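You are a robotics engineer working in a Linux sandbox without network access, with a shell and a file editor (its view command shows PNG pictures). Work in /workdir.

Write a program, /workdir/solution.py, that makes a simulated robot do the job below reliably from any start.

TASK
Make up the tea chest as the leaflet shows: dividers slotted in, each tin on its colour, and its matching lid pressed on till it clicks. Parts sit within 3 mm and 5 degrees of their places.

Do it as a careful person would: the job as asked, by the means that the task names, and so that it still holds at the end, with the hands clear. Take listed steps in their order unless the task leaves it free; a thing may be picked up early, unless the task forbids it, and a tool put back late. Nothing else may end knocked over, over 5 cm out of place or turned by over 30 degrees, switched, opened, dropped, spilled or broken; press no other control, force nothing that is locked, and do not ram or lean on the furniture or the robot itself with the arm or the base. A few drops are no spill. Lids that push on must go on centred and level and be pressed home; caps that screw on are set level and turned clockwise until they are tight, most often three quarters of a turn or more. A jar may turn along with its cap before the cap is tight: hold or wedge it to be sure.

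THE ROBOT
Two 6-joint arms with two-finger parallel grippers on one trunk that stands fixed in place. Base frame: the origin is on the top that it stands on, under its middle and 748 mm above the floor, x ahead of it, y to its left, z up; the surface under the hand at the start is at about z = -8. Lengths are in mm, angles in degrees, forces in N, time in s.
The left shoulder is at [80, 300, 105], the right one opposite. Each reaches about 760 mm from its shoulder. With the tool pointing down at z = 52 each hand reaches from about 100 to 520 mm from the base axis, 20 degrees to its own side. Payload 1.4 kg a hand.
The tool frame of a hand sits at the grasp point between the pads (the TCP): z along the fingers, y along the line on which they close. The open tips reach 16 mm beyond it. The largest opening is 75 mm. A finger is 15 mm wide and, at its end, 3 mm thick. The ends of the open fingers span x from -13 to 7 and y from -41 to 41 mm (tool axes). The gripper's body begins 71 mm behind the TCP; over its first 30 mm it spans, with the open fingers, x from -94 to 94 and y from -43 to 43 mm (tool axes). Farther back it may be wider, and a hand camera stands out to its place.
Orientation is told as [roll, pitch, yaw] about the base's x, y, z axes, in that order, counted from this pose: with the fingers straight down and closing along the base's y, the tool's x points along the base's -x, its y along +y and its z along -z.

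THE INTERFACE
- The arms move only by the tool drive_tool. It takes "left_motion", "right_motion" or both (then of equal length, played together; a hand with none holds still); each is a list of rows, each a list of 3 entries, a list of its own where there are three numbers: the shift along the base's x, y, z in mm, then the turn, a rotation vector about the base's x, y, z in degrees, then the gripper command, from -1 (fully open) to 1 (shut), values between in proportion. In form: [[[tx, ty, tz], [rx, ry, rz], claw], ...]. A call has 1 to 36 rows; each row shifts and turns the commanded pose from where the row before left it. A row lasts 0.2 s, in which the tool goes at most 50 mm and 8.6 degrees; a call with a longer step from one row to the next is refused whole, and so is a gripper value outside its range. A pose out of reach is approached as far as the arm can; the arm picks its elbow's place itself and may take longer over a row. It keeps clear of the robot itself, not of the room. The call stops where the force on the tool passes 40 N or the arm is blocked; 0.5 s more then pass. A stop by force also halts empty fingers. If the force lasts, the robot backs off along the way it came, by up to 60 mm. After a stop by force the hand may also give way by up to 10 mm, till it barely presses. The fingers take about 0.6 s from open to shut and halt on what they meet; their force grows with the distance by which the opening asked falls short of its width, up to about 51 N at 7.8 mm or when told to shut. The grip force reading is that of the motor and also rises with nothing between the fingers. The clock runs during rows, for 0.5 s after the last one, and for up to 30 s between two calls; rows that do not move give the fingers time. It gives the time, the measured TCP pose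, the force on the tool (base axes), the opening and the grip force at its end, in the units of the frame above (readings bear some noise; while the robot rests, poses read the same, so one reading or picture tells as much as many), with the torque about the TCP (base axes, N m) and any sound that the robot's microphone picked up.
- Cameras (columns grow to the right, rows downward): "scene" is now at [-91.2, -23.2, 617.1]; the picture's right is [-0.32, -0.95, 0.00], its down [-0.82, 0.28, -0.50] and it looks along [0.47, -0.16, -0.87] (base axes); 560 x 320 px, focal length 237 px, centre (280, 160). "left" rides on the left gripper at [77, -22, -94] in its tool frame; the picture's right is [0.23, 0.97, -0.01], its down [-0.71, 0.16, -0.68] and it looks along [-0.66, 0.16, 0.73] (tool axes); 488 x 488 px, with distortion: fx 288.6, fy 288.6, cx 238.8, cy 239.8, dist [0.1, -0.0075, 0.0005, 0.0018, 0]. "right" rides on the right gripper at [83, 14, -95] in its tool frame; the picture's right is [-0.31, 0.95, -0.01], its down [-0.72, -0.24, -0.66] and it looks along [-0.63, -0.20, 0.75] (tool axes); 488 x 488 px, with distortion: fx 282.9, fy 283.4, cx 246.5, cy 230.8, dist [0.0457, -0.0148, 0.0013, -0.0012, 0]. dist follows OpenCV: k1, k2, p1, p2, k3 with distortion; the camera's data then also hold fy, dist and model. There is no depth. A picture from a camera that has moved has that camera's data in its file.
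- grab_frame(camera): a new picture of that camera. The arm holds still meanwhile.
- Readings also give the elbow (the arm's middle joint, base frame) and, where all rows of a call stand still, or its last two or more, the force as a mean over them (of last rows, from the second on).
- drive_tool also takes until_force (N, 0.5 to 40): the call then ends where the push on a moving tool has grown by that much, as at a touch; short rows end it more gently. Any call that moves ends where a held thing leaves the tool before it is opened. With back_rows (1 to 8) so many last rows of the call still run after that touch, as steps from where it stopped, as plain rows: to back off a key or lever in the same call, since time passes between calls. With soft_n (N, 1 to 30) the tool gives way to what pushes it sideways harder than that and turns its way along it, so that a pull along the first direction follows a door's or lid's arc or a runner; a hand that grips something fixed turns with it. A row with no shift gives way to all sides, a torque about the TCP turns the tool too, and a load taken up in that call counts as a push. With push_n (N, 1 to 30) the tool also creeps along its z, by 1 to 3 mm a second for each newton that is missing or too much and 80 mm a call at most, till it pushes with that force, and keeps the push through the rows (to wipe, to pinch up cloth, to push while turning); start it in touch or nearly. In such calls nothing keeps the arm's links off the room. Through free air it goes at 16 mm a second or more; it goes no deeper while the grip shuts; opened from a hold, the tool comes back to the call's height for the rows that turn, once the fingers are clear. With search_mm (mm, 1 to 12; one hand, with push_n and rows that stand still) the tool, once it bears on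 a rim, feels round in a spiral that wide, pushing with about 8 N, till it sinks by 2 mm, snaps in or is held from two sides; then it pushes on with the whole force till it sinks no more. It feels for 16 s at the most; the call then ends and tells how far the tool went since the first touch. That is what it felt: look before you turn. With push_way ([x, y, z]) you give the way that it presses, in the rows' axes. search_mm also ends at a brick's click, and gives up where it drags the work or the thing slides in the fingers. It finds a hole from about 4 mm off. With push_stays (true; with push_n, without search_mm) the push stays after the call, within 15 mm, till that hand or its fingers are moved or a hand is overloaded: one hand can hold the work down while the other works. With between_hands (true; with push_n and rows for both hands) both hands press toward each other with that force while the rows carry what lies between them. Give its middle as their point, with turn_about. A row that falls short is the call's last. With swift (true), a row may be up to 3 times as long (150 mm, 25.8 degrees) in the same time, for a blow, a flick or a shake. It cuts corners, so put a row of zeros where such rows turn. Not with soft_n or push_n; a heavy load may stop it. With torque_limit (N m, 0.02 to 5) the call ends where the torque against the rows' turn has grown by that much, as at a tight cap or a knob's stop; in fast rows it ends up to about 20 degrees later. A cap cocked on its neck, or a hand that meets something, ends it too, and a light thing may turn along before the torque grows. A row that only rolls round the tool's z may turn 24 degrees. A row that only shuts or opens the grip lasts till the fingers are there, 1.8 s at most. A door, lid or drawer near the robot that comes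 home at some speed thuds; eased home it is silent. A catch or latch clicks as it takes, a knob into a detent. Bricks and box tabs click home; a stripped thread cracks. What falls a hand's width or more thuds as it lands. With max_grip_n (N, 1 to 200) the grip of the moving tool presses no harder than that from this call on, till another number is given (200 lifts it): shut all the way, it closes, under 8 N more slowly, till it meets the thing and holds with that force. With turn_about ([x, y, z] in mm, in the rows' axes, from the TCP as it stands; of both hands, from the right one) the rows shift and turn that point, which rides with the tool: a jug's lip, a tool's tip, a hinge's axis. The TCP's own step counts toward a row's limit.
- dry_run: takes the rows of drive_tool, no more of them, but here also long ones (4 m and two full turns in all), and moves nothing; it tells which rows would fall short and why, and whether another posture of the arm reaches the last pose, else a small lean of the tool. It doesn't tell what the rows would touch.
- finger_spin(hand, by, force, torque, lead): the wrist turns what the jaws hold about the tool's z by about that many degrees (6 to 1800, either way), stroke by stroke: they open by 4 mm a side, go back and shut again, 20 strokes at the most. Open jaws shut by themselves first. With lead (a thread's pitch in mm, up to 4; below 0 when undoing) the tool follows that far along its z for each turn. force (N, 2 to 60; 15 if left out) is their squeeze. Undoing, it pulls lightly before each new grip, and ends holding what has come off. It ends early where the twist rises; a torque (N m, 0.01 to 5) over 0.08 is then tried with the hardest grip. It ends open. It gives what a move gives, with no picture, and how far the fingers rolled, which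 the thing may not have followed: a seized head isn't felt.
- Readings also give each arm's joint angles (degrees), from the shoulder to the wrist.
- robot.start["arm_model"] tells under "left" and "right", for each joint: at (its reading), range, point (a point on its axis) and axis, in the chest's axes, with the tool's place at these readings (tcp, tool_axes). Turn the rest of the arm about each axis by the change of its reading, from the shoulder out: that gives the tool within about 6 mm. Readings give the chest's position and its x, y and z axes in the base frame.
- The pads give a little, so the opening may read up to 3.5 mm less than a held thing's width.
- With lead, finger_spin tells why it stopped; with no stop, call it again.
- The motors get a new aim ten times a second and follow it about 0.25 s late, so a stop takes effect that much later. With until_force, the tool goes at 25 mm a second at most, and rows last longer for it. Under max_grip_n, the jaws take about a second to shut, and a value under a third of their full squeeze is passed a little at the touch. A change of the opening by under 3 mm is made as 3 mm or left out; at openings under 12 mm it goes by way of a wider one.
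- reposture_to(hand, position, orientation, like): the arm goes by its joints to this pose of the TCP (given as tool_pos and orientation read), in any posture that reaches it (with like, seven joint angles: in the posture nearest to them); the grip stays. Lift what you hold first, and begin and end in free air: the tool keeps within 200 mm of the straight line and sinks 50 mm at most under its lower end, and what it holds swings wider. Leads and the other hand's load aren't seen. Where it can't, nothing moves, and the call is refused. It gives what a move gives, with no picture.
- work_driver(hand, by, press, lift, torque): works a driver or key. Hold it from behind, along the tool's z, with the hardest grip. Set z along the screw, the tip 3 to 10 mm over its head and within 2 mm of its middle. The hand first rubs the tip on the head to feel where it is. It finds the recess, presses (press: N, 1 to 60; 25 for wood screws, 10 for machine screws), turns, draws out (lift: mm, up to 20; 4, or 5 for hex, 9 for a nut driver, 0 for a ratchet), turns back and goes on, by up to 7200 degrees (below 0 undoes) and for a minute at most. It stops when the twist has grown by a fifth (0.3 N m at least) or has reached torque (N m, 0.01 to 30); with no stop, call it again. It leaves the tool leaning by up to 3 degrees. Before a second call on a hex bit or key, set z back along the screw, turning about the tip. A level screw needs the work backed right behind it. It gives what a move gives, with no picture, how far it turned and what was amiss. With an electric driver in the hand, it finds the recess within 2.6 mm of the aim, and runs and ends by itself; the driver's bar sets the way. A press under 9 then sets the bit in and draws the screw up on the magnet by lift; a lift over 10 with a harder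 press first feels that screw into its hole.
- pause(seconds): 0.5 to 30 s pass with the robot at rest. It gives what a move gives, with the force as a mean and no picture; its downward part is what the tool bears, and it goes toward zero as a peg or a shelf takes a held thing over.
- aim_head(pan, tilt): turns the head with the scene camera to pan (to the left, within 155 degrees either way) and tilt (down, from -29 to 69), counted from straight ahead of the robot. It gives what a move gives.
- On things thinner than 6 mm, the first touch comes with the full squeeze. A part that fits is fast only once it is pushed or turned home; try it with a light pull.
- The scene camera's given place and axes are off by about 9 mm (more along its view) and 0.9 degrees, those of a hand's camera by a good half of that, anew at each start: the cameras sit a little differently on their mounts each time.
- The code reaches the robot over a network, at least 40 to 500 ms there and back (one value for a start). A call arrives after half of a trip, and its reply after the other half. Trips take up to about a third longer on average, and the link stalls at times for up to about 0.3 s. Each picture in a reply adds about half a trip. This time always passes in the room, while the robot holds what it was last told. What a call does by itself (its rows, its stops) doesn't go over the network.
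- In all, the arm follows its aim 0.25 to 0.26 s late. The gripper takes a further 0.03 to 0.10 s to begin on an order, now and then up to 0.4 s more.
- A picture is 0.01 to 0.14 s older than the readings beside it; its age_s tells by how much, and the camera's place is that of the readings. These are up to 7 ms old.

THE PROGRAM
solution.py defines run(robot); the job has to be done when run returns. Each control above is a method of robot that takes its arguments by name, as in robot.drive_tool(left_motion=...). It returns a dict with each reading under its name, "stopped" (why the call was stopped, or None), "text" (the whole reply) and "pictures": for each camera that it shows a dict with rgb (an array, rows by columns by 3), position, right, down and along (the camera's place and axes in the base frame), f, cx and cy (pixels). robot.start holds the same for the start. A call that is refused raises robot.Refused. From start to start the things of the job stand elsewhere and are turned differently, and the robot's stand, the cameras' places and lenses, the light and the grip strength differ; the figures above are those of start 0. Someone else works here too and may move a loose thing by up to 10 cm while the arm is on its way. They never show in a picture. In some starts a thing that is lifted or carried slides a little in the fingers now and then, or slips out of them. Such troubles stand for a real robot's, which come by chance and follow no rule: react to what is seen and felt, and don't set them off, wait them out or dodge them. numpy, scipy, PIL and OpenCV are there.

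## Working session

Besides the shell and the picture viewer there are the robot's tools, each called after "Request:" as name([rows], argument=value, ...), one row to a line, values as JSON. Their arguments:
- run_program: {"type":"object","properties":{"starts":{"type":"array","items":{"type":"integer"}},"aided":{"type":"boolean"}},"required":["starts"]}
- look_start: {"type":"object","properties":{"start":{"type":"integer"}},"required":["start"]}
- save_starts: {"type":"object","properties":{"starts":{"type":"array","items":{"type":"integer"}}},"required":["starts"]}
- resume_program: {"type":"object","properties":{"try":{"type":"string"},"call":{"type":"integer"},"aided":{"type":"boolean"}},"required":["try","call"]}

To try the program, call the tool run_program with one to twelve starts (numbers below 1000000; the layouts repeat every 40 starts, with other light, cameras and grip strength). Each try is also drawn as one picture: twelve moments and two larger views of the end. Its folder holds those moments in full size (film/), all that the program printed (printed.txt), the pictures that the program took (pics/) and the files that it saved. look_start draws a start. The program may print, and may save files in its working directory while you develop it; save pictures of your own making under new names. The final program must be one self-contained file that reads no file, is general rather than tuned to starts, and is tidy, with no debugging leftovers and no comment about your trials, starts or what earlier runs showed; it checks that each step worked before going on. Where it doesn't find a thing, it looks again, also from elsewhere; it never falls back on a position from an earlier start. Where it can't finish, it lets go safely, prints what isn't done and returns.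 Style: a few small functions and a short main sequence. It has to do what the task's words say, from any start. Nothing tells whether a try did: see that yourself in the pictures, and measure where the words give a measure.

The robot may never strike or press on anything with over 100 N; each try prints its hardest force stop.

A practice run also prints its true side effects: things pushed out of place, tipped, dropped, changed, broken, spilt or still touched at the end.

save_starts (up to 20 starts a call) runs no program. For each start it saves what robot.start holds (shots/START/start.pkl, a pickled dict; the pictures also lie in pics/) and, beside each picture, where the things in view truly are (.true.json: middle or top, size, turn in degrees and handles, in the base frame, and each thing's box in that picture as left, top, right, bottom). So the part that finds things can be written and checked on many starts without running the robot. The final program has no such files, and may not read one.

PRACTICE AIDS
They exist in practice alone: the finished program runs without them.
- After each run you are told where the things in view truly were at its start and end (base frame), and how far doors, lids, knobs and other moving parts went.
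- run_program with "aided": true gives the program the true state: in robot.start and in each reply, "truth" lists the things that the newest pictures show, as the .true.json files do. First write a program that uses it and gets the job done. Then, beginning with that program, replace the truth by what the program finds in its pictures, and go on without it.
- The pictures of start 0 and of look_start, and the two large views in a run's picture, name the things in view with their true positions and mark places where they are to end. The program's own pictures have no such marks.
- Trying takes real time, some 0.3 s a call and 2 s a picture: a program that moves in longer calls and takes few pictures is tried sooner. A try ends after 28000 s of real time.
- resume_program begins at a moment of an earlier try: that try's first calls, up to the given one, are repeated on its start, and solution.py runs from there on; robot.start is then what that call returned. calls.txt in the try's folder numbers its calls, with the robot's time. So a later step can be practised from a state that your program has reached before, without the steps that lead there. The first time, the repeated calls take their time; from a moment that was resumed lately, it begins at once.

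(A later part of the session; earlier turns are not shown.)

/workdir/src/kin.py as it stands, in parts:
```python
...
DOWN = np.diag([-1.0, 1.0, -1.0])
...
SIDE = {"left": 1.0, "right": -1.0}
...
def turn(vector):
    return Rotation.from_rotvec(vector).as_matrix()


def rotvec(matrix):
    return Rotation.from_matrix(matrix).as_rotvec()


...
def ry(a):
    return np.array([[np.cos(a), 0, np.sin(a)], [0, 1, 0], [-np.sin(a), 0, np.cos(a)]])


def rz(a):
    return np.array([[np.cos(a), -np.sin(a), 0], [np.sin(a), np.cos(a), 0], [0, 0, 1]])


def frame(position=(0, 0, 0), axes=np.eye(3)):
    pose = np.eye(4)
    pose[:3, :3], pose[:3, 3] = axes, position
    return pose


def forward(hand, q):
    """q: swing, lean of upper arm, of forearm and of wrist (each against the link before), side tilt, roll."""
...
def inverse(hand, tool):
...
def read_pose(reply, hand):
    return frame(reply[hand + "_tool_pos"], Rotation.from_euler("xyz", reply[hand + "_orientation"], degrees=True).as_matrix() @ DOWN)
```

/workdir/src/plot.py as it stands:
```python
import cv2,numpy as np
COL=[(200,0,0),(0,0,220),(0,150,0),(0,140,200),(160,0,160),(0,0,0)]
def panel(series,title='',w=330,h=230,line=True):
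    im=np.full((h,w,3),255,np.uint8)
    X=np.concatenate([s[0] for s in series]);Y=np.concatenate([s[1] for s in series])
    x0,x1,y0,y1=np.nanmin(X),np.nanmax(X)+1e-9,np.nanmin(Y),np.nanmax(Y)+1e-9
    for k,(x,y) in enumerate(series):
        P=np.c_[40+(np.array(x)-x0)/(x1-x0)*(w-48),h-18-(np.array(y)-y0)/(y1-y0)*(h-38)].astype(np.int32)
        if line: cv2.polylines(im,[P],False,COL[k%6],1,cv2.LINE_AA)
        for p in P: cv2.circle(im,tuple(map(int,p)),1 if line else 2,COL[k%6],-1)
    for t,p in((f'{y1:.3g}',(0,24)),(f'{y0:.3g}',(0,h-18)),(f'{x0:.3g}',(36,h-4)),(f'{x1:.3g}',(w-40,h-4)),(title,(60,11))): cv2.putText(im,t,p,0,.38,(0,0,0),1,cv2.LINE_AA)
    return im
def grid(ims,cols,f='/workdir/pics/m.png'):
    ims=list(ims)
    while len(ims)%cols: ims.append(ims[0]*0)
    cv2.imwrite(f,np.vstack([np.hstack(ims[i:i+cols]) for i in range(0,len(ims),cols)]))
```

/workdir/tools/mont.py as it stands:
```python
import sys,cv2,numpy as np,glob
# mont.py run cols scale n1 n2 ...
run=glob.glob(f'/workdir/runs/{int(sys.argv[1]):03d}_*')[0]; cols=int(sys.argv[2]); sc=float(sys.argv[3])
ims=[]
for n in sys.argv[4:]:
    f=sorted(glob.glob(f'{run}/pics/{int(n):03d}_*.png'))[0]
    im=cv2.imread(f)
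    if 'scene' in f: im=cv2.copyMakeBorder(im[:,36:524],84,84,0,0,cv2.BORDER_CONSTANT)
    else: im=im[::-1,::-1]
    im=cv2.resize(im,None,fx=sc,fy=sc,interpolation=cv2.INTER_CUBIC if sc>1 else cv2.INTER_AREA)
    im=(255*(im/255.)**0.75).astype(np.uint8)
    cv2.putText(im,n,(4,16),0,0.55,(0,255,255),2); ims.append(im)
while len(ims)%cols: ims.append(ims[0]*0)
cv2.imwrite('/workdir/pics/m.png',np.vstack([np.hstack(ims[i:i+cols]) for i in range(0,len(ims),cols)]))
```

```bash
cd /workdir/src; cat > vis.py <<'EOF'
from kin import *  #DEV
import cv2


def move(pose, points):
    return np.asarray(points, float) @ pose[:3, :3].T + pose[:3, 3]


def undo(pose):
    return np.linalg.inv(pose)


def unit(vector):
    return vector / (np.linalg.norm(vector, axis=-1, keepdims=True) + 1e-12)


def nudged(pose, twist):
    """The pose shifted by twist[:3] and turned about its own origin by twist[3:]."""
    return frame(pose[:3, 3] + twist[:3], turn(twist[3:]) @ pose[:3, :3])


def offset(pose, goal):
    """The twist that nudges pose to goal."""
    return np.r_[goal[:3, 3] - pose[:3, 3], rotvec(goal[:3, :3] @ pose[:3, :3].T)]


class View:
    """A picture without lens distortion, with the pose of its camera and a mask of the usable pixels."""

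    def __init__(self, picture):
        self.focal = np.array([picture["f"], picture.get("fy", picture["f"])])
        self.centre = np.array([picture["cx"], picture["cy"]]) - 0.5
        lens = np.array([[self.focal[0], 0, self.centre[0]], [0, self.focal[1], self.centre[1]], [0, 0, 1]])
        rows, columns = picture["rgb"].shape[:2]
        u, v = cv2.initUndistortRectifyMap(lens, np.array(picture.get("dist", np.zeros(5)), float), None, lens,
                                           (columns, rows), cv2.CV_32FC1)
        self.rgb = cv2.remap(np.float32(picture["rgb"]) / 255, u, v, cv2.INTER_CUBIC,
                             borderMode=cv2.BORDER_REPLICATE).clip(0, 1)
        self.lab = cv2.GaussianBlur(cv2.cvtColor(self.rgb, cv2.COLOR_RGB2Lab), (0, 0), 0.6)
        self.usable = np.float32((u > 2) & (v > 2) & (u < columns - 3) & (v < rows - 3))
        axes = np.array([picture["right"], picture["down"], picture["along"]]).T
        self.pose = frame(picture["position"], turn(rotvec(axes)))

    def project(self, points):
        local = move(undo(self.pose), points)
        return local[..., :2] / np.maximum(local[..., 2:], 1.0) * self.focal + self.centre

    def ray(self, pixels):
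        flat = (np.asarray(pixels, float) - self.centre) / self.focal
        return np.concatenate([flat, np.ones_like(flat[..., :1])], -1) @ self.pose[:3, :3].T

    def on_plane(self, pixels, height):
        rays = self.ray(pixels)
        return self.pose[:3, 3] + rays * (height - self.pose[2, 3]) / np.minimum(rays[..., 2:], -1e-3)


def sample(image, pixels):
    """Bilinear values of the image at pixels[..., (column, row)]; zero outside."""
    flat = np.float32(np.clip(pixels, -9, 9999)).reshape(-1, 2)
    padded = np.resize(flat, (len(flat) // 1024 + 1, 1024, 2))
    values = cv2.remap(image, padded, None, cv2.INTER_LINEAR).reshape((-1,) + image.shape[2:])
    return values[:len(flat)].reshape(np.shape(pixels)[:-1] + image.shape[2:])


def block(low, high):
    """A solid: (is it round, its pose, its half sizes)."""
    return False, frame(np.add(low, high) / 2), np.abs(np.subtract(high, low)) / 2


def drum(radius, low, high):
    return True, frame((0, 0, (low + high) / 2)), np.array([radius, radius, (high - low) / 2])


def hidden(eye, points, solids, grow=0.0):
    """Which of the points lie behind one of the solids."""
    behind = np.zeros(len(points), bool)
    for is_round, pose, half in solids:
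        half = half + grow
        start = (eye - pose[:3, 3]) @ pose[:3, :3]
        way = (points - eye) @ pose[:3, :3] + 1e-9
        enter, leave = (-np.sign(way) * half - start) / way, (np.sign(way) * half - start) / way
        if is_round:
            square = (way[:, :2] ** 2).sum(1)
            middle = -way[:, :2] @ start[:2] / square
            chord = middle ** 2 - (start[:2] @ start[:2] - half[0] ** 2) / square
            chord = np.sqrt(np.maximum(chord, 0))
            enter[:, 0], leave[:, 0] = middle - chord, middle + chord
        behind |= np.maximum(enter.max(1), 0) < np.minimum(leave.min(1), 1)
    return behind


def line(start, end, step=3.0):
    """Edge samples (point, tangent) along a straight edge."""
    start, way = np.array(start, float), np.subtract(end, start)
    count = max(1, int(np.linalg.norm(way) / step))
    return np.hstack([start + np.outer((np.arange(count) + 0.5) / count, way), np.tile(unit(way), (count, 1))])


def loop(corners, step=3.0):
    return np.vstack([line(a, b, step) for a, b in zip(corners, np.roll(corners, -1, 0))])


def ring(centre, radius, count=40):
    angle = np.arange(count) * 2 * np.pi / count
    return np.c_[centre + radius * np.c_[np.cos(angle), np.sin(angle), 0 * angle], -np.sin(angle), np.cos(angle), 0 * angle]


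def carried(pose, edges):
    return np.hstack([move(pose, edges[:, :3]), edges[:, 3:] @ pose[:3, :3].T])


def edge_peaks(view, edges, reach):
    """Looks across each edge sample: its normal in the picture, and places and strengths of the colour steps on it."""
    pixels = view.project(edges[:, :3])
    along = unit(view.project(edges[:, :3] + 0.1 * edges[:, 3:]) - pixels)
    normal = along @ np.array([[0.0, 1.0], [-1.0, 0.0]])
    steps = np.arange(-2 * reach - 2, 2 * reach + 3) / 2
    across = pixels[:, None] + steps[:, None] * normal[:, None]
    profile = sum(sample(view.lab, across + k * along[:, None]) for k in (-1.5, 0.0, 1.5)) / 3
    slope = np.linalg.norm(profile[:, 2:] - profile[:, :-2], axis=2)
    before, here, after = slope[:, :-2], slope[:, 1:-1], slope[:, 2:]
    usable = sample(view.usable, across[:, 2:-2]) > 0.99
    strength = here ** 2 / (here ** 2 + 2.0 ** 2) * ((here > before) & (here >= after) & usable)
    place = steps[2:-2] + np.clip(0.25 * (after - before) / np.maximum(2 * here - before - after, 1e-6), -0.25, 0.25)
    return normal, place, strength, usable


def edge_shifts(view, edges, normal, pivot):
    """How far each edge sample moves along its normal, in pixels, for a twist about the pivot."""
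    points = edges[:, :3]
    pixels = view.project(points)
    shift = np.stack([((view.project(points + 0.1 * axis) - pixels) * normal).sum(1) / 0.1 for axis in np.eye(3)], 1)
    return np.hstack([shift, np.cross(points - pivot, shift)])


def nearest_peaks(place, strength, width):
    weight = strength * np.exp(-0.5 * (place / width) ** 2)
    rows, best = np.arange(len(place)), weight.argmax(1)
    return place[rows, best], weight[rows, best]


def best_guess(view, edges, pivot, doubt):
    """Searches the whole range of doubt (columns: twists of one standard deviation) for the best match of the edges."""
    edges = edges[::len(edges) // 350 + 1]
    shifts = edge_shifts(view, edges, edge_peaks(view, edges, 1)[0], pivot) @ doubt
    spread = np.linalg.norm(shifts, axis=1)
    reach = int(np.clip(3 * np.percentile(spread, 80), 5, 70))
    _, _, strength, usable = edge_peaks(view, edges, reach)
    random = np.random.default_rng(0)
    size = doubt.shape[1]
    guesses = random.normal(size=(3000, size)) * random.uniform(0.3, 1.4, (3000, 1))
    for width in np.geomspace(np.clip(np.median(spread) / 3, 1.0, 3.5), 0.9, 6):
        kernel = np.exp(-0.5 * (np.arange(-int(5 * width), int(5 * width) + 1) / 2 / width) ** 2)
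        padded = np.pad(strength, ((0, 0), (len(kernel) // 2,) * 2))
        table = np.max([k * padded[:, i:i + strength.shape[1]] for i, k in enumerate(kernel)], 0)
        table = np.pad((table - table.mean(1, keepdims=True)) * usable, ((0, 0), (1, 1)))
        cells = np.clip(2 * (guesses @ shifts.T + reach) + 1.5, 0, table.shape[1] - 1).astype(int)
        score = table[np.arange(len(edges)), cells].mean(1) - 0.004 * (guesses ** 2).sum(1)
        best = guesses[np.argsort(-score)[:40]]
        blur = np.linalg.cholesky(undo(shifts.T @ shifts / len(edges) / (0.6 * width) ** 2 + 3 * np.eye(size)))
        guesses = np.vstack([best, np.repeat(best, 25, 0) + random.normal(size=(1000, size)) @ blur.T])
    return best[0]


def fit(view, outline, pose, doubt, search=True):
    """Moves a model, within the doubt, till its edges lie on those in the picture.

    outline(pose) gives the visible edge samples. Returns the pose and the share of edge samples that were found."""
    state, share = np.zeros(doubt.shape[1]), 0.0
    for width in (None, 2.5, 1.8, 1.2, 0.9, 0.7, 0.7)[0 if search else 1:]:
        now = nudged(pose, doubt @ state)
        edges = outline(now)
        if width is not None:
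            edges = edges[sample(view.usable, view.project(edges[:, :3])) > 0.99] if len(edges) else edges
        if len(edges) < 12:
            return pose, 0.0
        if width is None:
            state = best_guess(view, edges, now[:3, 3], doubt)
            continue
        normal, place, strength, _ = edge_peaks(view, edges, int(2.5 * width) + 1)
        error, weight = nearest_peaks(place, strength, width)
        shifts = edge_shifts(view, edges, normal, now[:3, 3]) @ doubt
        weighted = shifts.T * weight / width ** 2
        state = state + np.linalg.solve(weighted @ shifts + np.eye(len(state)), weighted @ error - state)
        share = weight.mean()
    return nudged(pose, doubt @ state), share


def doubt_about(pivot, origin, shift, degrees):
    """Twists of a thing at origin for unknown shifts and unknown turns about the pivot."""
    twists = np.eye(6)
    twists[:3, 3:] = np.cross(np.eye(3), origin - pivot).T
    return twists * np.r_[np.ones(3) * shift, np.radians(np.ones(3) * degrees)]
EOF
cat > dev.py <<'EOF'
from vis import *
from plot import *
import pickle,glob
np.set_printoptions(precision=2,suppress=True,linewidth=200)
def draw(view,edgesets,sc=1.5,flip=True,text='',box=None,size=None):
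    im=(255*view.rgb[...,::-1]**0.75).astype(np.uint8)
    b=cv2.morphologyEx(np.uint8(view.usable>0.5),cv2.MORPH_GRADIENT,np.ones((2,2)))>0; im[b]=(im[b]*.5+[127,0,0])
    o=np.zeros(2)
    if box is not None:
        c,h=box; h=int(h); o=np.round(np.array(c)-h).astype(int); sc=size/(2*h)
        im=cv2.warpAffine(im,np.float32([[1,0,-o[0]],[0,1,-o[1]]]),(2*h,2*h)); im=cv2.resize(im,(size,size),interpolation=cv2.INTER_CUBIC)
    else: im=cv2.resize(im,None,fx=sc,fy=sc,interpolation=cv2.INTER_CUBIC)
    for k,e in enumerate(edgesets):
        if len(e)==0: continue
        for p in ((view.project(e[:,:3])-o+.5)*sc-.5).clip(-99,9999): cv2.circle(im,(int(p[0]*8),int(p[1]*8)),5,[(0,255,0),(0,0,255),(255,255,0),(255,0,255)][k%4],-1,cv2.LINE_AA,3)
    if flip: im=np.ascontiguousarray(im[::-1,::-1])
    for i,t in enumerate(text.split('\n')): cv2.putText(im,t,(4,14+15*i),0,.45,(0,255,255),1,cv2.LINE_AA)
    return im
EOF
cat > m_chest0.py <<'EOF'
from dev import *
from scipy.optimize import least_squares
log=pickle.load(open('../runs/005_start6/log.pkl','rb'))
P=[l['pictures']['left'] for l in log if 'left' in l['pictures']]
# hand-picked points in the montage (x1.2, turned)
obs={0:((0,0),{'d1,1.5':(269,308),'d1,.5':(336,313),'d1,-1.5':(480,326),'d-1,1.5':(256,369),'d-1,.5':(332,377),'d-1,-.5':(412,385),'d-1,-1.5':(500,395),'o1,1':(232,255),'o1,-1':(543,279),'o-1,1':(182,399),'b-1,1':(209,417),'i1,1':(241,263),'i1,-1':(533,285),'i-1,1':(197,389)}),
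2:((586,0),{'d1,.5':(859,306),'d1,-.5':(946,314),'d1,-1.5':(1040,323),'d-1,1.5':(741,377),'d-1,.5':(840,388),'d-1,-.5':(944,400),'d-1,-1.5':(1058,416),'o1,-1':(1117,258),'o-1,1':(597,423),'b-1,1':(656,448),'i1,-1':(1104,265),'i-1,1':(628,405)}),
3:((1172,0),{'d1,.5':(1296,500),'d1,-.5':(1354,373),'d-1,.5':(1428,529),'d-1,-.5':(1458,391),'d-1,-1.5':(1478,305),'o-1,-1':(1551,236),'i-1,-1':(1538,241)})}
def pt(k,s):
    a,b=map(float,k[1:].split(','))
    hw,hl,w,H,fl,dx=s
    return {'d':[a*28.5+dx,b*57,0],'o':[a*(hw+w),b*(hl+w),H],'i':[a*hw,b*hl,H],'b':[a*(hw+w),b*(hl+w),-fl]}[k[0]]
V={i:View(P[i]) for i in obs}
def und(i,o,p):
    q=487-((np.array(p)-o+.5)/1.2-.5);K=np.array([[P[i]['f'],0,P[i]['cx']-.5],[0,P[i]['fy'],P[i]['cy']-.5],[0,0,1]])
    return cv2.undistortPoints(q.reshape(1,1,2),K,P[i]['dist'],P=K).ravel()
def res(x):
    r=[]
    for n,(i,(o,d)) in enumerate(obs.items()):
        T=nudged(frame([400,60,10]),x[6+6*n:12+6*n])
        for k,p in d.items(): r+=list(V[i].project(move(T,pt(k,x[:6])))-und(i,o,p))
    return np.array(r)
s=least_squares(res,np.r_[54.5,111.5,7,38,5,0,np.zeros(18)]);print(s.x[:6],s.fun.std());print(s.x[6:].reshape(3,6)*[1,1,1,57.3,57.3,57.3])
EOF
python3 m_chest0.py
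```

```text
[ 52.43 110.17   7.34  33.96   9.09   6.35] 0.9512899952546422
[[ -9.71   2.85   3.51  -0.56  -3.37   5.65]
 [-10.    -1.81   3.17  -0.73  -1.57   6.09]
 [-10.09  -4.83   4.7   -1.23  -0.97   4.93]]
```

```bash
cd /workdir; cat > src/explib.py <<'EOF'
import pickle
class X:
    def __init__(s,robot):
        s.robot=robot; s.r=robot.start; s.cmd={h:inverse(h,read_pose(s.r,h)) for h in SIDE}; s.log=[]; s.g={h:-1 for h in SIDE}
    def goq(s,h,q1,g=None,still=1,tag='',step=25,**kw):
        if g is not None: s.g[h]=g
        q0=s.cmd[h]; a,b=forward(h,q0)[0],forward(h,q1)[0]
        n=int(max(np.linalg.norm(a[:3,3]-b[:3,3])/step,np.degrees(np.abs(q1-q0).max())/5,np.degrees(np.linalg.norm(rotvec(b[:3,:3]@a[:3,:3].T)))/6))+1
        return s.path(h,list(np.linspace(q0,q1,n+1)[1:])+[q1]*still,tag,**kw)
    def path(s,h,qs,tag='',**kw):
        Ts=[forward(h,q)[0] for q in [s.cmd[h]]+list(qs)]
        rows=[[list(b[:3,3]-a[:3,3]),list(np.degrees(rotvec(b[:3,:3]@a[:3,:3].T)).round(6)),s.g[h]] for a,b in zip(Ts,Ts[1:])]
        for i in range(0,len(rows),36):
            s.r=s.robot.drive_tool(**{h+'_motion':rows[i:i+36]},**kw); s.note()
        s.cmd[h]=qs[-1]; s.log.append(('go',tag,h,Ts[-1],s.r)); return s.q(h)
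    def note(s):
        n=[x for x in s.r['text'].split('\n') if not x.startswith(('left_','right_','chest','head','clock','left joints','right joints'))]
        if n: print(s.r['clock'],n)
    def q(s,h): return inverse(h,read_pose(s.r,h))
    def go(s,h,p,yaw=0,pitch=0,**kw): return s.goq(h,inverse(h,frame(p,rz(np.radians(yaw))@ry(np.radians(pitch))@DOWN)),**kw)
    def pic(s,c,tag=''):
        r=s.robot.grab_frame(camera=c); s.log.append(('pic',tag,c,r,s.r)); return r
    def save(s): pickle.dump(s.log,open('log.pkl','wb'))
EOF
cat > src/exp2.py <<'EOF'
def run(robot):
    x=X(robot); L,R='left','right'
    x.go(L,[260,60,150],-45); x.go(R,[270,-110,190],90,-55)
    for y in (0,-45,-90,-135,45):
        x.go(L,np.array([290,50,150])-rz(np.radians(y))@[44,0,0],y); x.pic(R,'grip')
        if y in(0,-90): x.goq(L,x.cmd[L],g=1); x.pic(R,'grip'); x.goq(L,x.cmd[L],g=-1)
    x.go(L,[330,100,150],0)
    for g in (-1,-.5,0,.5,.8,1): x.goq(L,x.cmd[L],g=g,still=3); x.pic(L,'open'); print(g,x.r['left_opening'],x.r['left_grip_force'])
    def take(h,p,yaw,g0):
        p=np.array(p,float); x.go(h,p+[0,0,70],yaw,g=g0); x.pic(h,'pre'); x.go(h,p+[0,0,30],yaw);x.pic(h,'pre'); x.go(h,p,yaw,step=10); x.pic(h,'at'); x.goq(h,x.cmd[h],g=1,still=4); x.pic(h,'shut'); print(x.r[h+'_tool_pos'],x.r[h+'_opening'],x.r[h+'_grip_force'])
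        x.go(h,p+[0,0,90],yaw); x.pic(h,'held')
    def put(h,p,yaw,g0):
        p=np.array(p,float); x.go(h,p+[0,0,70],yaw); x.go(h,p+[0,0,30],yaw); x.go(h,p,yaw,step=10); x.goq(h,x.cmd[h],g=g0,still=3); x.go(h,p+[0,0,80],yaw)
    take(L,[227,48,40],-86,.3)
    for y in (0,-40,-90): x.go(L,[270,10,190],y,-0); x.go(R,[270,-70,150],90,-45); x.pic(R,'div')
    x.go(R,[270,-180,150],90,-45)
    put(L,[227,48,40],-86,.3)
    take(L,[285,231,55],0,-1)
    x.go(L,[270,10,190],0); x.go(R,[270,-70,160],90,-45); x.pic(R,'tin'); x.go(L,[270,10,190],-90);x.pic(R,'tin');  x.go(R,[270,-180,150],30,0)
    x.go(L,[285,231,160],0); put(L,[285,231,55],0,-1)
    take(R,[299,-178,22],20,-1)
    x.go(R,[270,-20,190],0); x.go(L,[270,70,150],-90,-50); x.pic(L,'lid'); x.go(R,[270,-10,180],90,-50); x.pic(L,'lid'); x.go(R,[270,10,180],90,-80); x.pic(L,'lid')
    x.go(R,[299,-178,150],20); put(R,[299,-178,22],20,-1)
    x.go(L,[260,80,140],-86)
    take(L,[273,80,40],-86,.3); x.go(L,[388,90,105],-86); x.pic(L,'over'); x.pic('scene'); x.go(L,[388,90,130],-86); put(L,[273,80,40],-86,.3)
    x.save()
EOF
cat src/kin.py src/explib.py src/exp2.py > solution.py
```

```text
(no output)
```

Request:
run_program(starts=[6], aided=true)

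```text
start 6: the program ran to its end; ended at 170 s after 122 calls; force stops 1, the hardest at 48 N; side effects: the hand isn't clear of wj tin; picture: runs/007_start6/film.png
truly, at the start (base frame, mm): long divider middle [275.0, 52.0, 23.0], turned 94.0 degrees; short divider middle [216.0, 186.0, 23.0], turned 94.0 degrees; short divider middle [227.0, 48.0, 23.0], turned 94.0 degrees; short divider middle [254.0, -88.0, 23.0], turned 94.0 degrees; black tea tin middle [458.0, 386.0, 32.0], turned -83.0 degrees; yellow tea tin middle [293.0, 323.0, 32.0], turned 173.0 degrees; blue tea tin middle [285.0, 231.0, 32.0], turned 153.0 degrees; orange tea tin middle [444.0, 264.0, 32.0], turned 41.0 degrees; green tea tin middle [329.0, 452.0, 22.0], turned 15.0 degrees; white tea tin middle [354.0, 298.0, 32.0], turned -12.0 degrees; black tin lid middle [331.0, -377.0, -1.0], turned -175.0 degrees; yellow tin lid middle [466.0, -286.0, 10.0], turned 42.0 degrees; blue tin lid middle [339.0, -263.0, 10.0], turned -141.0 degrees; red tin lid middle [299.0, -178.0, 10.0], turned 158.0 degrees; orange tin lid middle [482.0, -372.0, -1.0], turned -123.0 degrees; green tin lid middle [192.0, -80.0, 10.0], turned -163.0 degrees
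truly, at the end (base frame, mm): long divider middle [274.0, 50.0, 23.0], turned 94.0 degrees; short divider middle [216.0, 186.0, 23.0], turned 94.0 degrees; short divider middle [201.0, 78.0, 23.0], turned 49.0 degrees; short divider middle [254.0, -88.0, 23.0], turned 94.0 degrees; yellow tea tin middle [299.0, 311.0, 24.0], turned 116.0 degrees; blue tea tin middle [285.0, 235.0, 32.0], turned 135.0 degrees; red tea tin middle [247.0, 452.0, 22.0], turned -104.0 degrees; orange tea tin middle [444.0, 264.0, 32.0], turned 41.0 degrees; green tea tin middle [329.0, 452.0, 22.0], turned 15.0 degrees; white tea tin middle [354.0, 298.0, 32.0], turned -12.0 degrees; black tin lid middle [331.0, -377.0, -1.0], turned -175.0 degrees; yellow tin lid middle [466.0, -286.0, 10.0], turned 42.0 degrees; blue tin lid middle [339.0, -263.0, 10.0], turned -141.0 degrees; red tin lid middle [320.0, -248.0, 18.0], turned 168.0 degrees; orange tin lid middle [482.0, -372.0, -1.0], turned -123.0 degrees; green tin lid middle [192.0, -80.0, 10.0], turned -163.0 degrees
dest at 48 N']
[254.7, 260.6, 53.7] 0.0 40.0
89.9 ['stops so far: 1, the hardest at 48 N']
92.2 ['left hand out of reach, approached as far as the arm can: row 7 (row 7: joint 4 at its end (1 is at the shoulder); short by 12.0 mm and 0.0 degrees)', 'stops so far: 1, the hardest at 48 N']
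94.3 ['stops so far: 1, the hardest at 48 N']
98.6 ['stops so far: 1, the hardest at 48 N']
102.2 ['stops so far: 1, the hardest at 48 N']
106.2 ['stops so far: 1, the hardest at 48 N']
107.4 ['stops so far: 1, the hardest at 48 N']
108.5 ['stops so far: 1, the hardest at 48 N']
110.1 ['stops so far: 1, the hardest at 48 N']
111.9 ['stops so far: 1, the hardest at 48 N']
113.5 ['stops so far: 1, the hardest at 48 N']
114.9 ['stops so far: 1, the hardest at 48 N']
116.2 ['stops so far: 1, the hardest at 48 N']
117.9 ['stops so far: 1, the hardest at 48 N']
119.8 ['stops so far: 1, the hardest at 48 N']
[305.3, -175.6, 28.1] 41.9 52.3
121.7 ['stops so far: 1, the hardest at 48 N']
123.6 ['right hand out of reach, approached as far as the arm can: row 6 (row 6: joint 4 at its end (1 is at the shoulder); short by 21.0 mm and 2.0 degrees)', 'stops so far: 1, the hardest at 48 N']
127.7 ['left hand out of reach, approached as far as the arm can: row 17 (row 17: joint 6 at its end (1 is at the shoulder); short by 6.0 mm and 4.0 degrees)', 'stops so far: 1, the hardest at 48 N']
132.0 ['stops so far: 1, the hardest at 48 N']
135.3 ['stops so far: 1, the hardest at 48 N']
140.2 ['stops so far: 1, the hardest at 48 N']
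141.6 ['stops so far: 1, the hardest at 48 N']
142.8 ['stops so far: 1, the hardest at 48 N']
144.3 ['stops so far: 1, the hardest at 48 N']
146.1 ['stops so far: 1, the hardest at 48 N']
147.7 ['stops so far: 1, the hardest at 48 N']
150.3 ['stops so far: 1, the hardest at 48 N']
151.4 ['stops so far: 1, the hardest at 48 N']
152.8 ['stops so far: 1, the hardest at 48 N']
154.5 ['stops so far: 1, the hardest at 48 N']
156.4 ['stops so far: 1, the hardest at 48 N']
[281.4, 183.1, 25.8] 6.4 52.4
158.5 ['stops so far: 1, the hardest at 48 N', 'stopped in row 4 (left hand): the held thing left the tool; the commanded pose is now the measured one']
160.4 ['stops so far: 1, the hardest at 48 N']
161.9 ['stops so far: 1, the hardest at 48 N']
164.1 ['stops so far: 1, the hardest at 48 N']
165.2 ['stops so far: 1, the hardest at 48 N']
166.8 ['stops so far: 1, the hardest at 48 N']
168.4 ['stops so far: 1, the hardest at 48 N']
170.0 ['stops so far: 1, the hardest at 48 N']
```

```bash
cd /workdir; ls runs/007*/pics | grep png | tr '\n' ' '; python3 tools/mont.py 7 4 0.9 $(ls runs/007*/pics | grep png | grep -v ^000 | head -8 | cut -c1-3)
```

```text
000_left.png 000_right.png 000_scene.png 005_right.png 007_right.png 011_right.png 014_right.png 016_right.png 020_right.png 024_right.png 028_left.png 030_left.png 032_left.png 035_left.png 037_left.png 039_left.png 042_left.png 044_left.png 046_left.png 048_left.png 051_left.png 055_right.png 058_right.png 062_right.png 072_left.png 075_left.png 077_left.png 079_left.png 082_left.png 085_right.png 088_right.png 099_right.png 101_right.png 104_right.png 106_right.png 108_right.png 112_left.png 114_left.png 117_left.png 128_left.png 130_left.png 132_left.png 134_left.png 137_left.png 139_left.png 140_scene.png 
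```

View /workdir/pics/m.png

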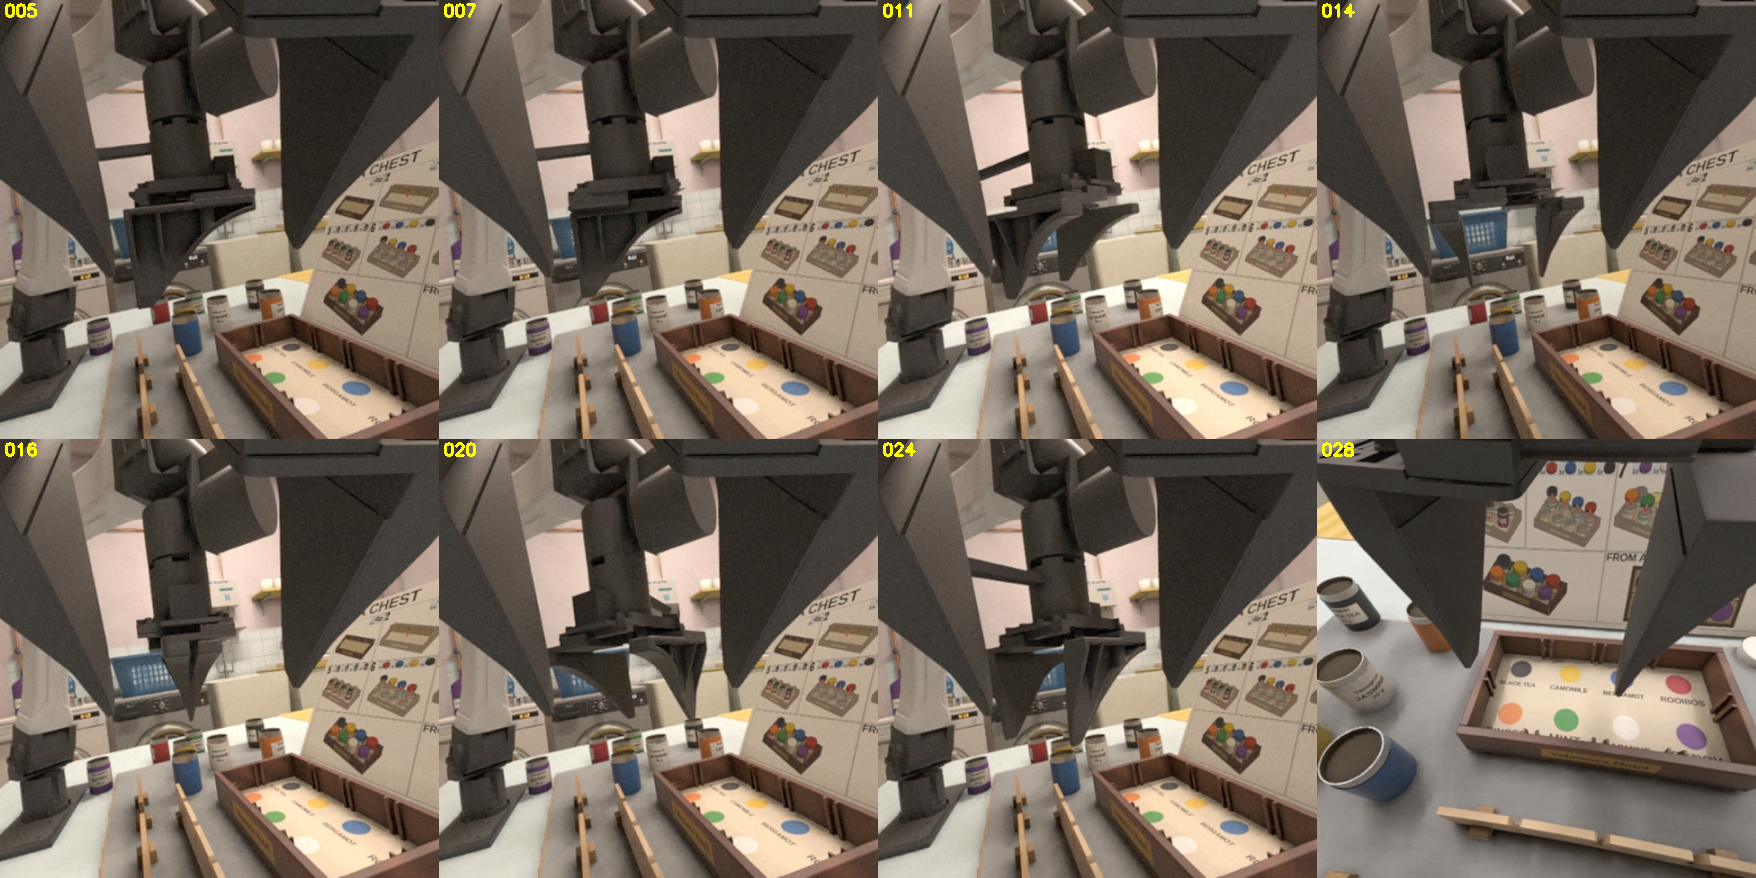

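```bash
cd /workdir; grep -v "\['stops so far: 1, the hardest at 48 N'\]" runs/007*/printed.txt | head -14 | cut -c1-260; python3 tools/mont.py 7 4 0.9 39 42 46 51 55 104 108 117
```

```text
-1 74.9 0.0
-0.5 56.0 0.1
0 38.1 0.0
0.5 18.9 0.0
0.8 8.0 0.1
1 0.0 39.9
[223.0, 46.6, 47.7] 3.8 52.4
60.1 ['left hand out of reach, approached as far as the arm can: row 8 (row 8: joint 4 at its end (1 is at the shoulder); short by 5.0 mm and 3.0 degrees)']
77.4 ['stops so far: 1, the hardest at 48 N', 'stopped in row 1 (left hand): the force on the tool passed its limit at 48 N (the readings are from after the stop); the commanded pose is now the measured one']
[254.7, 260.6, 53.7] 0.0 40.0
92.2 ['left hand out of reach, approached as far as the arm can: row 7 (row 7: joint 4 at its end (1 is at the shoulder); short by 12.0 mm and 0.0 degrees)', 'stops so far: 1, the hardest at 48 N']
[305.3, -175.6, 28.1] 41.9 52.3
123.6 ['right hand out of reach, approached as far as the arm can: row 6 (row 6: joint 4 at its end (1 is at the shoulder); short by 21.0 mm and 2.0 degrees)', 'stops so far: 1, the hardest at 48 N']
127.7 ['left hand out of reach, approached as far as the arm can: row 17 (row 17: joint 6 at its end (1 is at the shoulder); short by 6.0 mm and 4.0 degrees)', 'stops so far: 1, the hardest at 48 N']
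```

View /workdir/pics/m.png

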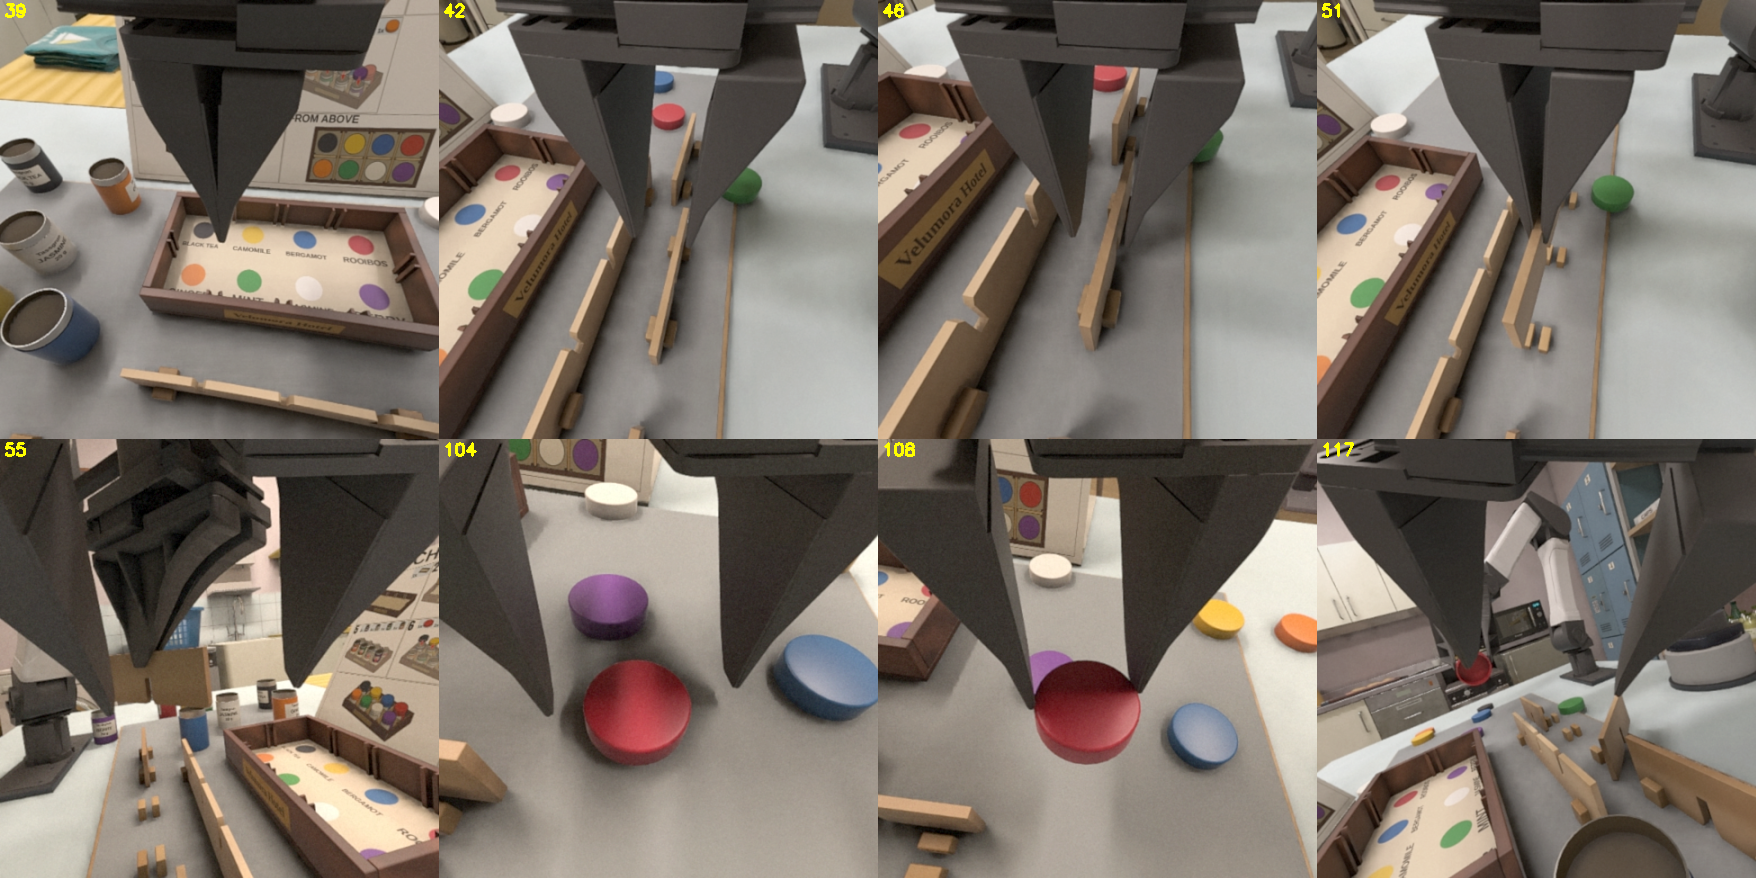

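```bash
cd /workdir/src; cat > m_f0.py <<'EOF'
from dev import *
ims=[]
for s,h in ((3,'left'),(21,'right'),(22,'left')):
    st=pickle.load(open(f'../shots/{s}/start.pkl','rb'));v=View(st['pictures'][h]);v.pose=undo(read_pose(st,h))@v.pose
    print(v.pose[:3,3])
    for sg in (1,-1):
        X,Z=np.meshgrid(np.arange(-45,35,.2),np.arange(-70,30,.2))
        im=sample(v.rgb,v.project(np.stack([X,0*X+sg*37.5,Z],-1)))
        im=np.ascontiguousarray((255*np.clip(im[...,::-1]*1.8,0,1)**.6).astype(np.uint8))
        for x in range(-40,35,10):
            for z in range(-60,30,10): cv2.circle(im,((x+45)*5,(z+70)*5),3 if x==z==0 else 1,(0,0,255),-1)
        ims.append(im)
grid(ims[::2]+ims[1::2],3)
EOF
python3 m_f0.py
```

```text
[ 82.88 -22.99 -94.18]
[ 78.14  14.11 -90.8 ]
[ 82.68 -12.6  -91.21]
```

View /workdir/pics/m.png

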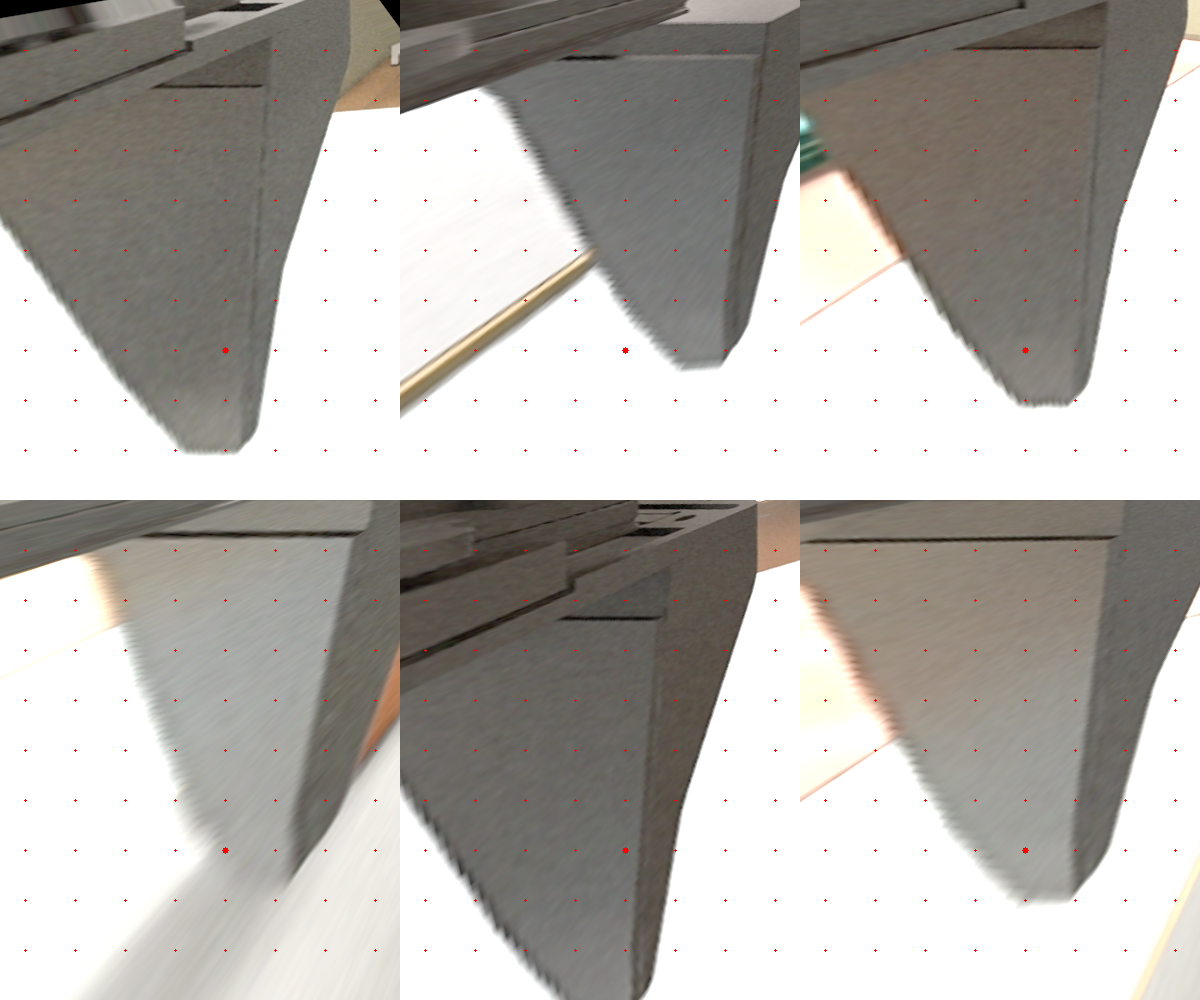

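```bash
cd /workdir/src; cat >> dev.py <<'EOF'
def seg(a,b,n):
    a=np.array(a,float);w=np.subtract(b,a);return np.hstack([a+np.outer((np.arange(n)+.5)/n,w),np.tile(unit(w),(n,1))])
def bundle(items,shape,p,visible=None,widths=(3,3,2,2,1.5,1.2,1,.8,.8,.8),prior=3.):
    """items: dict(view,pose,doubt,state); shape(p,item)->local edges (fixed count)"""
    p=np.array(p,float);p0=p.copy()
    for w in widths:
        H=np.eye(len(p))/np.square(prior);g=(p0-p)/np.square(prior);back=[]
        for it in items:
            v=it['view'];T=nudged(it['pose'],it['doubt']@it['state']);e0=shape(p,it);e=carried(T,e0)
            ok=sample(v.usable,v.project(e[:,:3]))>.99
            if visible: ok&=visible(p,it,e0,move(undo(T),v.pose[:3,3]))
            e=e[ok];it['edges']=e
            n,pl,st,_=edge_peaks(v,e,int(2.5*w)+1);err,wt=nearest_peaks(pl,st,w);it['share']=wt.mean();it['err']=np.full(len(ok),np.nan);it['err'][ok]=np.where(wt>.2,err,np.nan);it['T']=T
            A=edge_shifts(v,e,n,T[:3,3])@it['doubt'];px=v.project(e[:,:3])
            B=np.stack([((v.project(move(T,shape(p+.01*d,it)[ok,:3]))-px)*n).sum(1)/.01 for d in np.eye(len(p))],1)
            W=wt/w**2;Hi=np.linalg.inv((A.T*W)@A+np.eye(A.shape[1]));C=(A.T*W)@B;ga=(A.T*W)@err-it['state']
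            H+=(B.T*W)@B-C.T@Hi@C;g+=(B.T*W)@err-C.T@Hi@ga;back.append((Hi,C,ga))
        dp=np.linalg.solve(H,g);p+=dp
        for it,(Hi,C,ga) in zip(items,back): it['state']=it['state']+Hi@(ga-C@dp)
    return p,np.sqrt(np.diag(np.linalg.inv(H)))
EOF
cat > m_f1.py <<'EOF'
from dev import *
def shape(p,it):
    xb,xb1,xb2,xf,xf2,zl,t0,t1,t2,zk,y0=p;o=it['o']/2+y0;E=[]
    xk=xf+(xf2-xf)*(16-zk)/66
    for s in (1,-1):
        E+=[seg([xb,s*o,16],[xb1,s*o,-10],14),seg([xb1,s*o,-10],[xb2,s*o,-35],12),seg([xb+1,s*o,16],[xf-1,s*o,16],5),
            seg([xf,s*(o+t0),15],[xk,s*(o+t1),zk],16),seg([xk,s*(o+t1),zk],[xf2,s*(o+t2),-50],16),seg([xf,s*o,15],[xf2,s*o,-50],16),seg([xf,s*o,16],[xf,s*(o+t0),16],2),seg([-10,s*o,zl],[6,s*o,zl],6)]
    return np.vstack(E)
p=[-8,-25,-40,3,9,-56,2,8,24,-14,0]
items=[]
for s in range(44):
    st=pickle.load(open(f'../shots/{s}/start.pkl','rb'))
    for h in SIDE:
        v=View(st['pictures'][h]);v.pose=undo(read_pose(st,h))@v.pose
        items.append(dict(view=v,o=75,pose=np.eye(4),doubt=doubt_about(v.pose[:3,3],np.zeros(3),3.,.35)))
for rep in range(3):
    for it in items:
        T,sh=fit(it['view'],lambda T:carried(T,shape(p,it)),it['pose'],it['doubt']);it['state']=np.linalg.solve(it['doubt'],offset(it['pose'],T));it['share']=sh
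    good=[it for it in items if it['share']>np.percentile([i['share'] for i in items],25)]
    p,sd=bundle(good,shape,p);print(p,np.percentile([it['share'] for it in items],[0,10,50,90]))
    S=np.array([it['state'] for it in good]);print(S.mean(0),S.std(0))
print(sd)
items.sort(key=lambda i:i['share'])
grid([draw(it['view'],[carried(nudged(it['pose'],it['doubt']@it['state']),shape(p,it))],1,text=f"{it['share']:.2f}")[:330] for it in items[:3]+items[40:43]],3)
EOF
python3 m_f1.py
```

```text
[ -5.41 -25.05 -40.98   5.77  12.33 -55.49   3.     5.96  17.32 -14.23  -0.32] [0.24 0.36 0.77 0.81]
[ 0.04  0.38  0.08 -0.01  0.03 -0.14] [1.28 1.09 1.57 2.15 0.98 0.76]
[ -5.47 -25.17 -41.11   5.75  12.25 -55.69   3.02   5.97  17.35 -14.21  -0.29] [0.38 0.68 0.77 0.81]
[-0.    0.38  0.05  0.15  0.01 -0.13] [1.29 1.11 1.59 2.18 1.03 0.74]
[ -5.71 -25.42 -41.35   5.57  12.   -56.14   3.01   5.98  17.43 -14.09  -0.26] [0.38 0.68 0.77 0.81]
[-0.    0.39  0.05  0.12  0.02 -0.13] [1.3  1.16 1.66 2.19 1.05 0.7 ]
[0.46 0.46 0.46 0.44 0.43 0.24 0.03 0.03 0.04 0.15 0.12]
```

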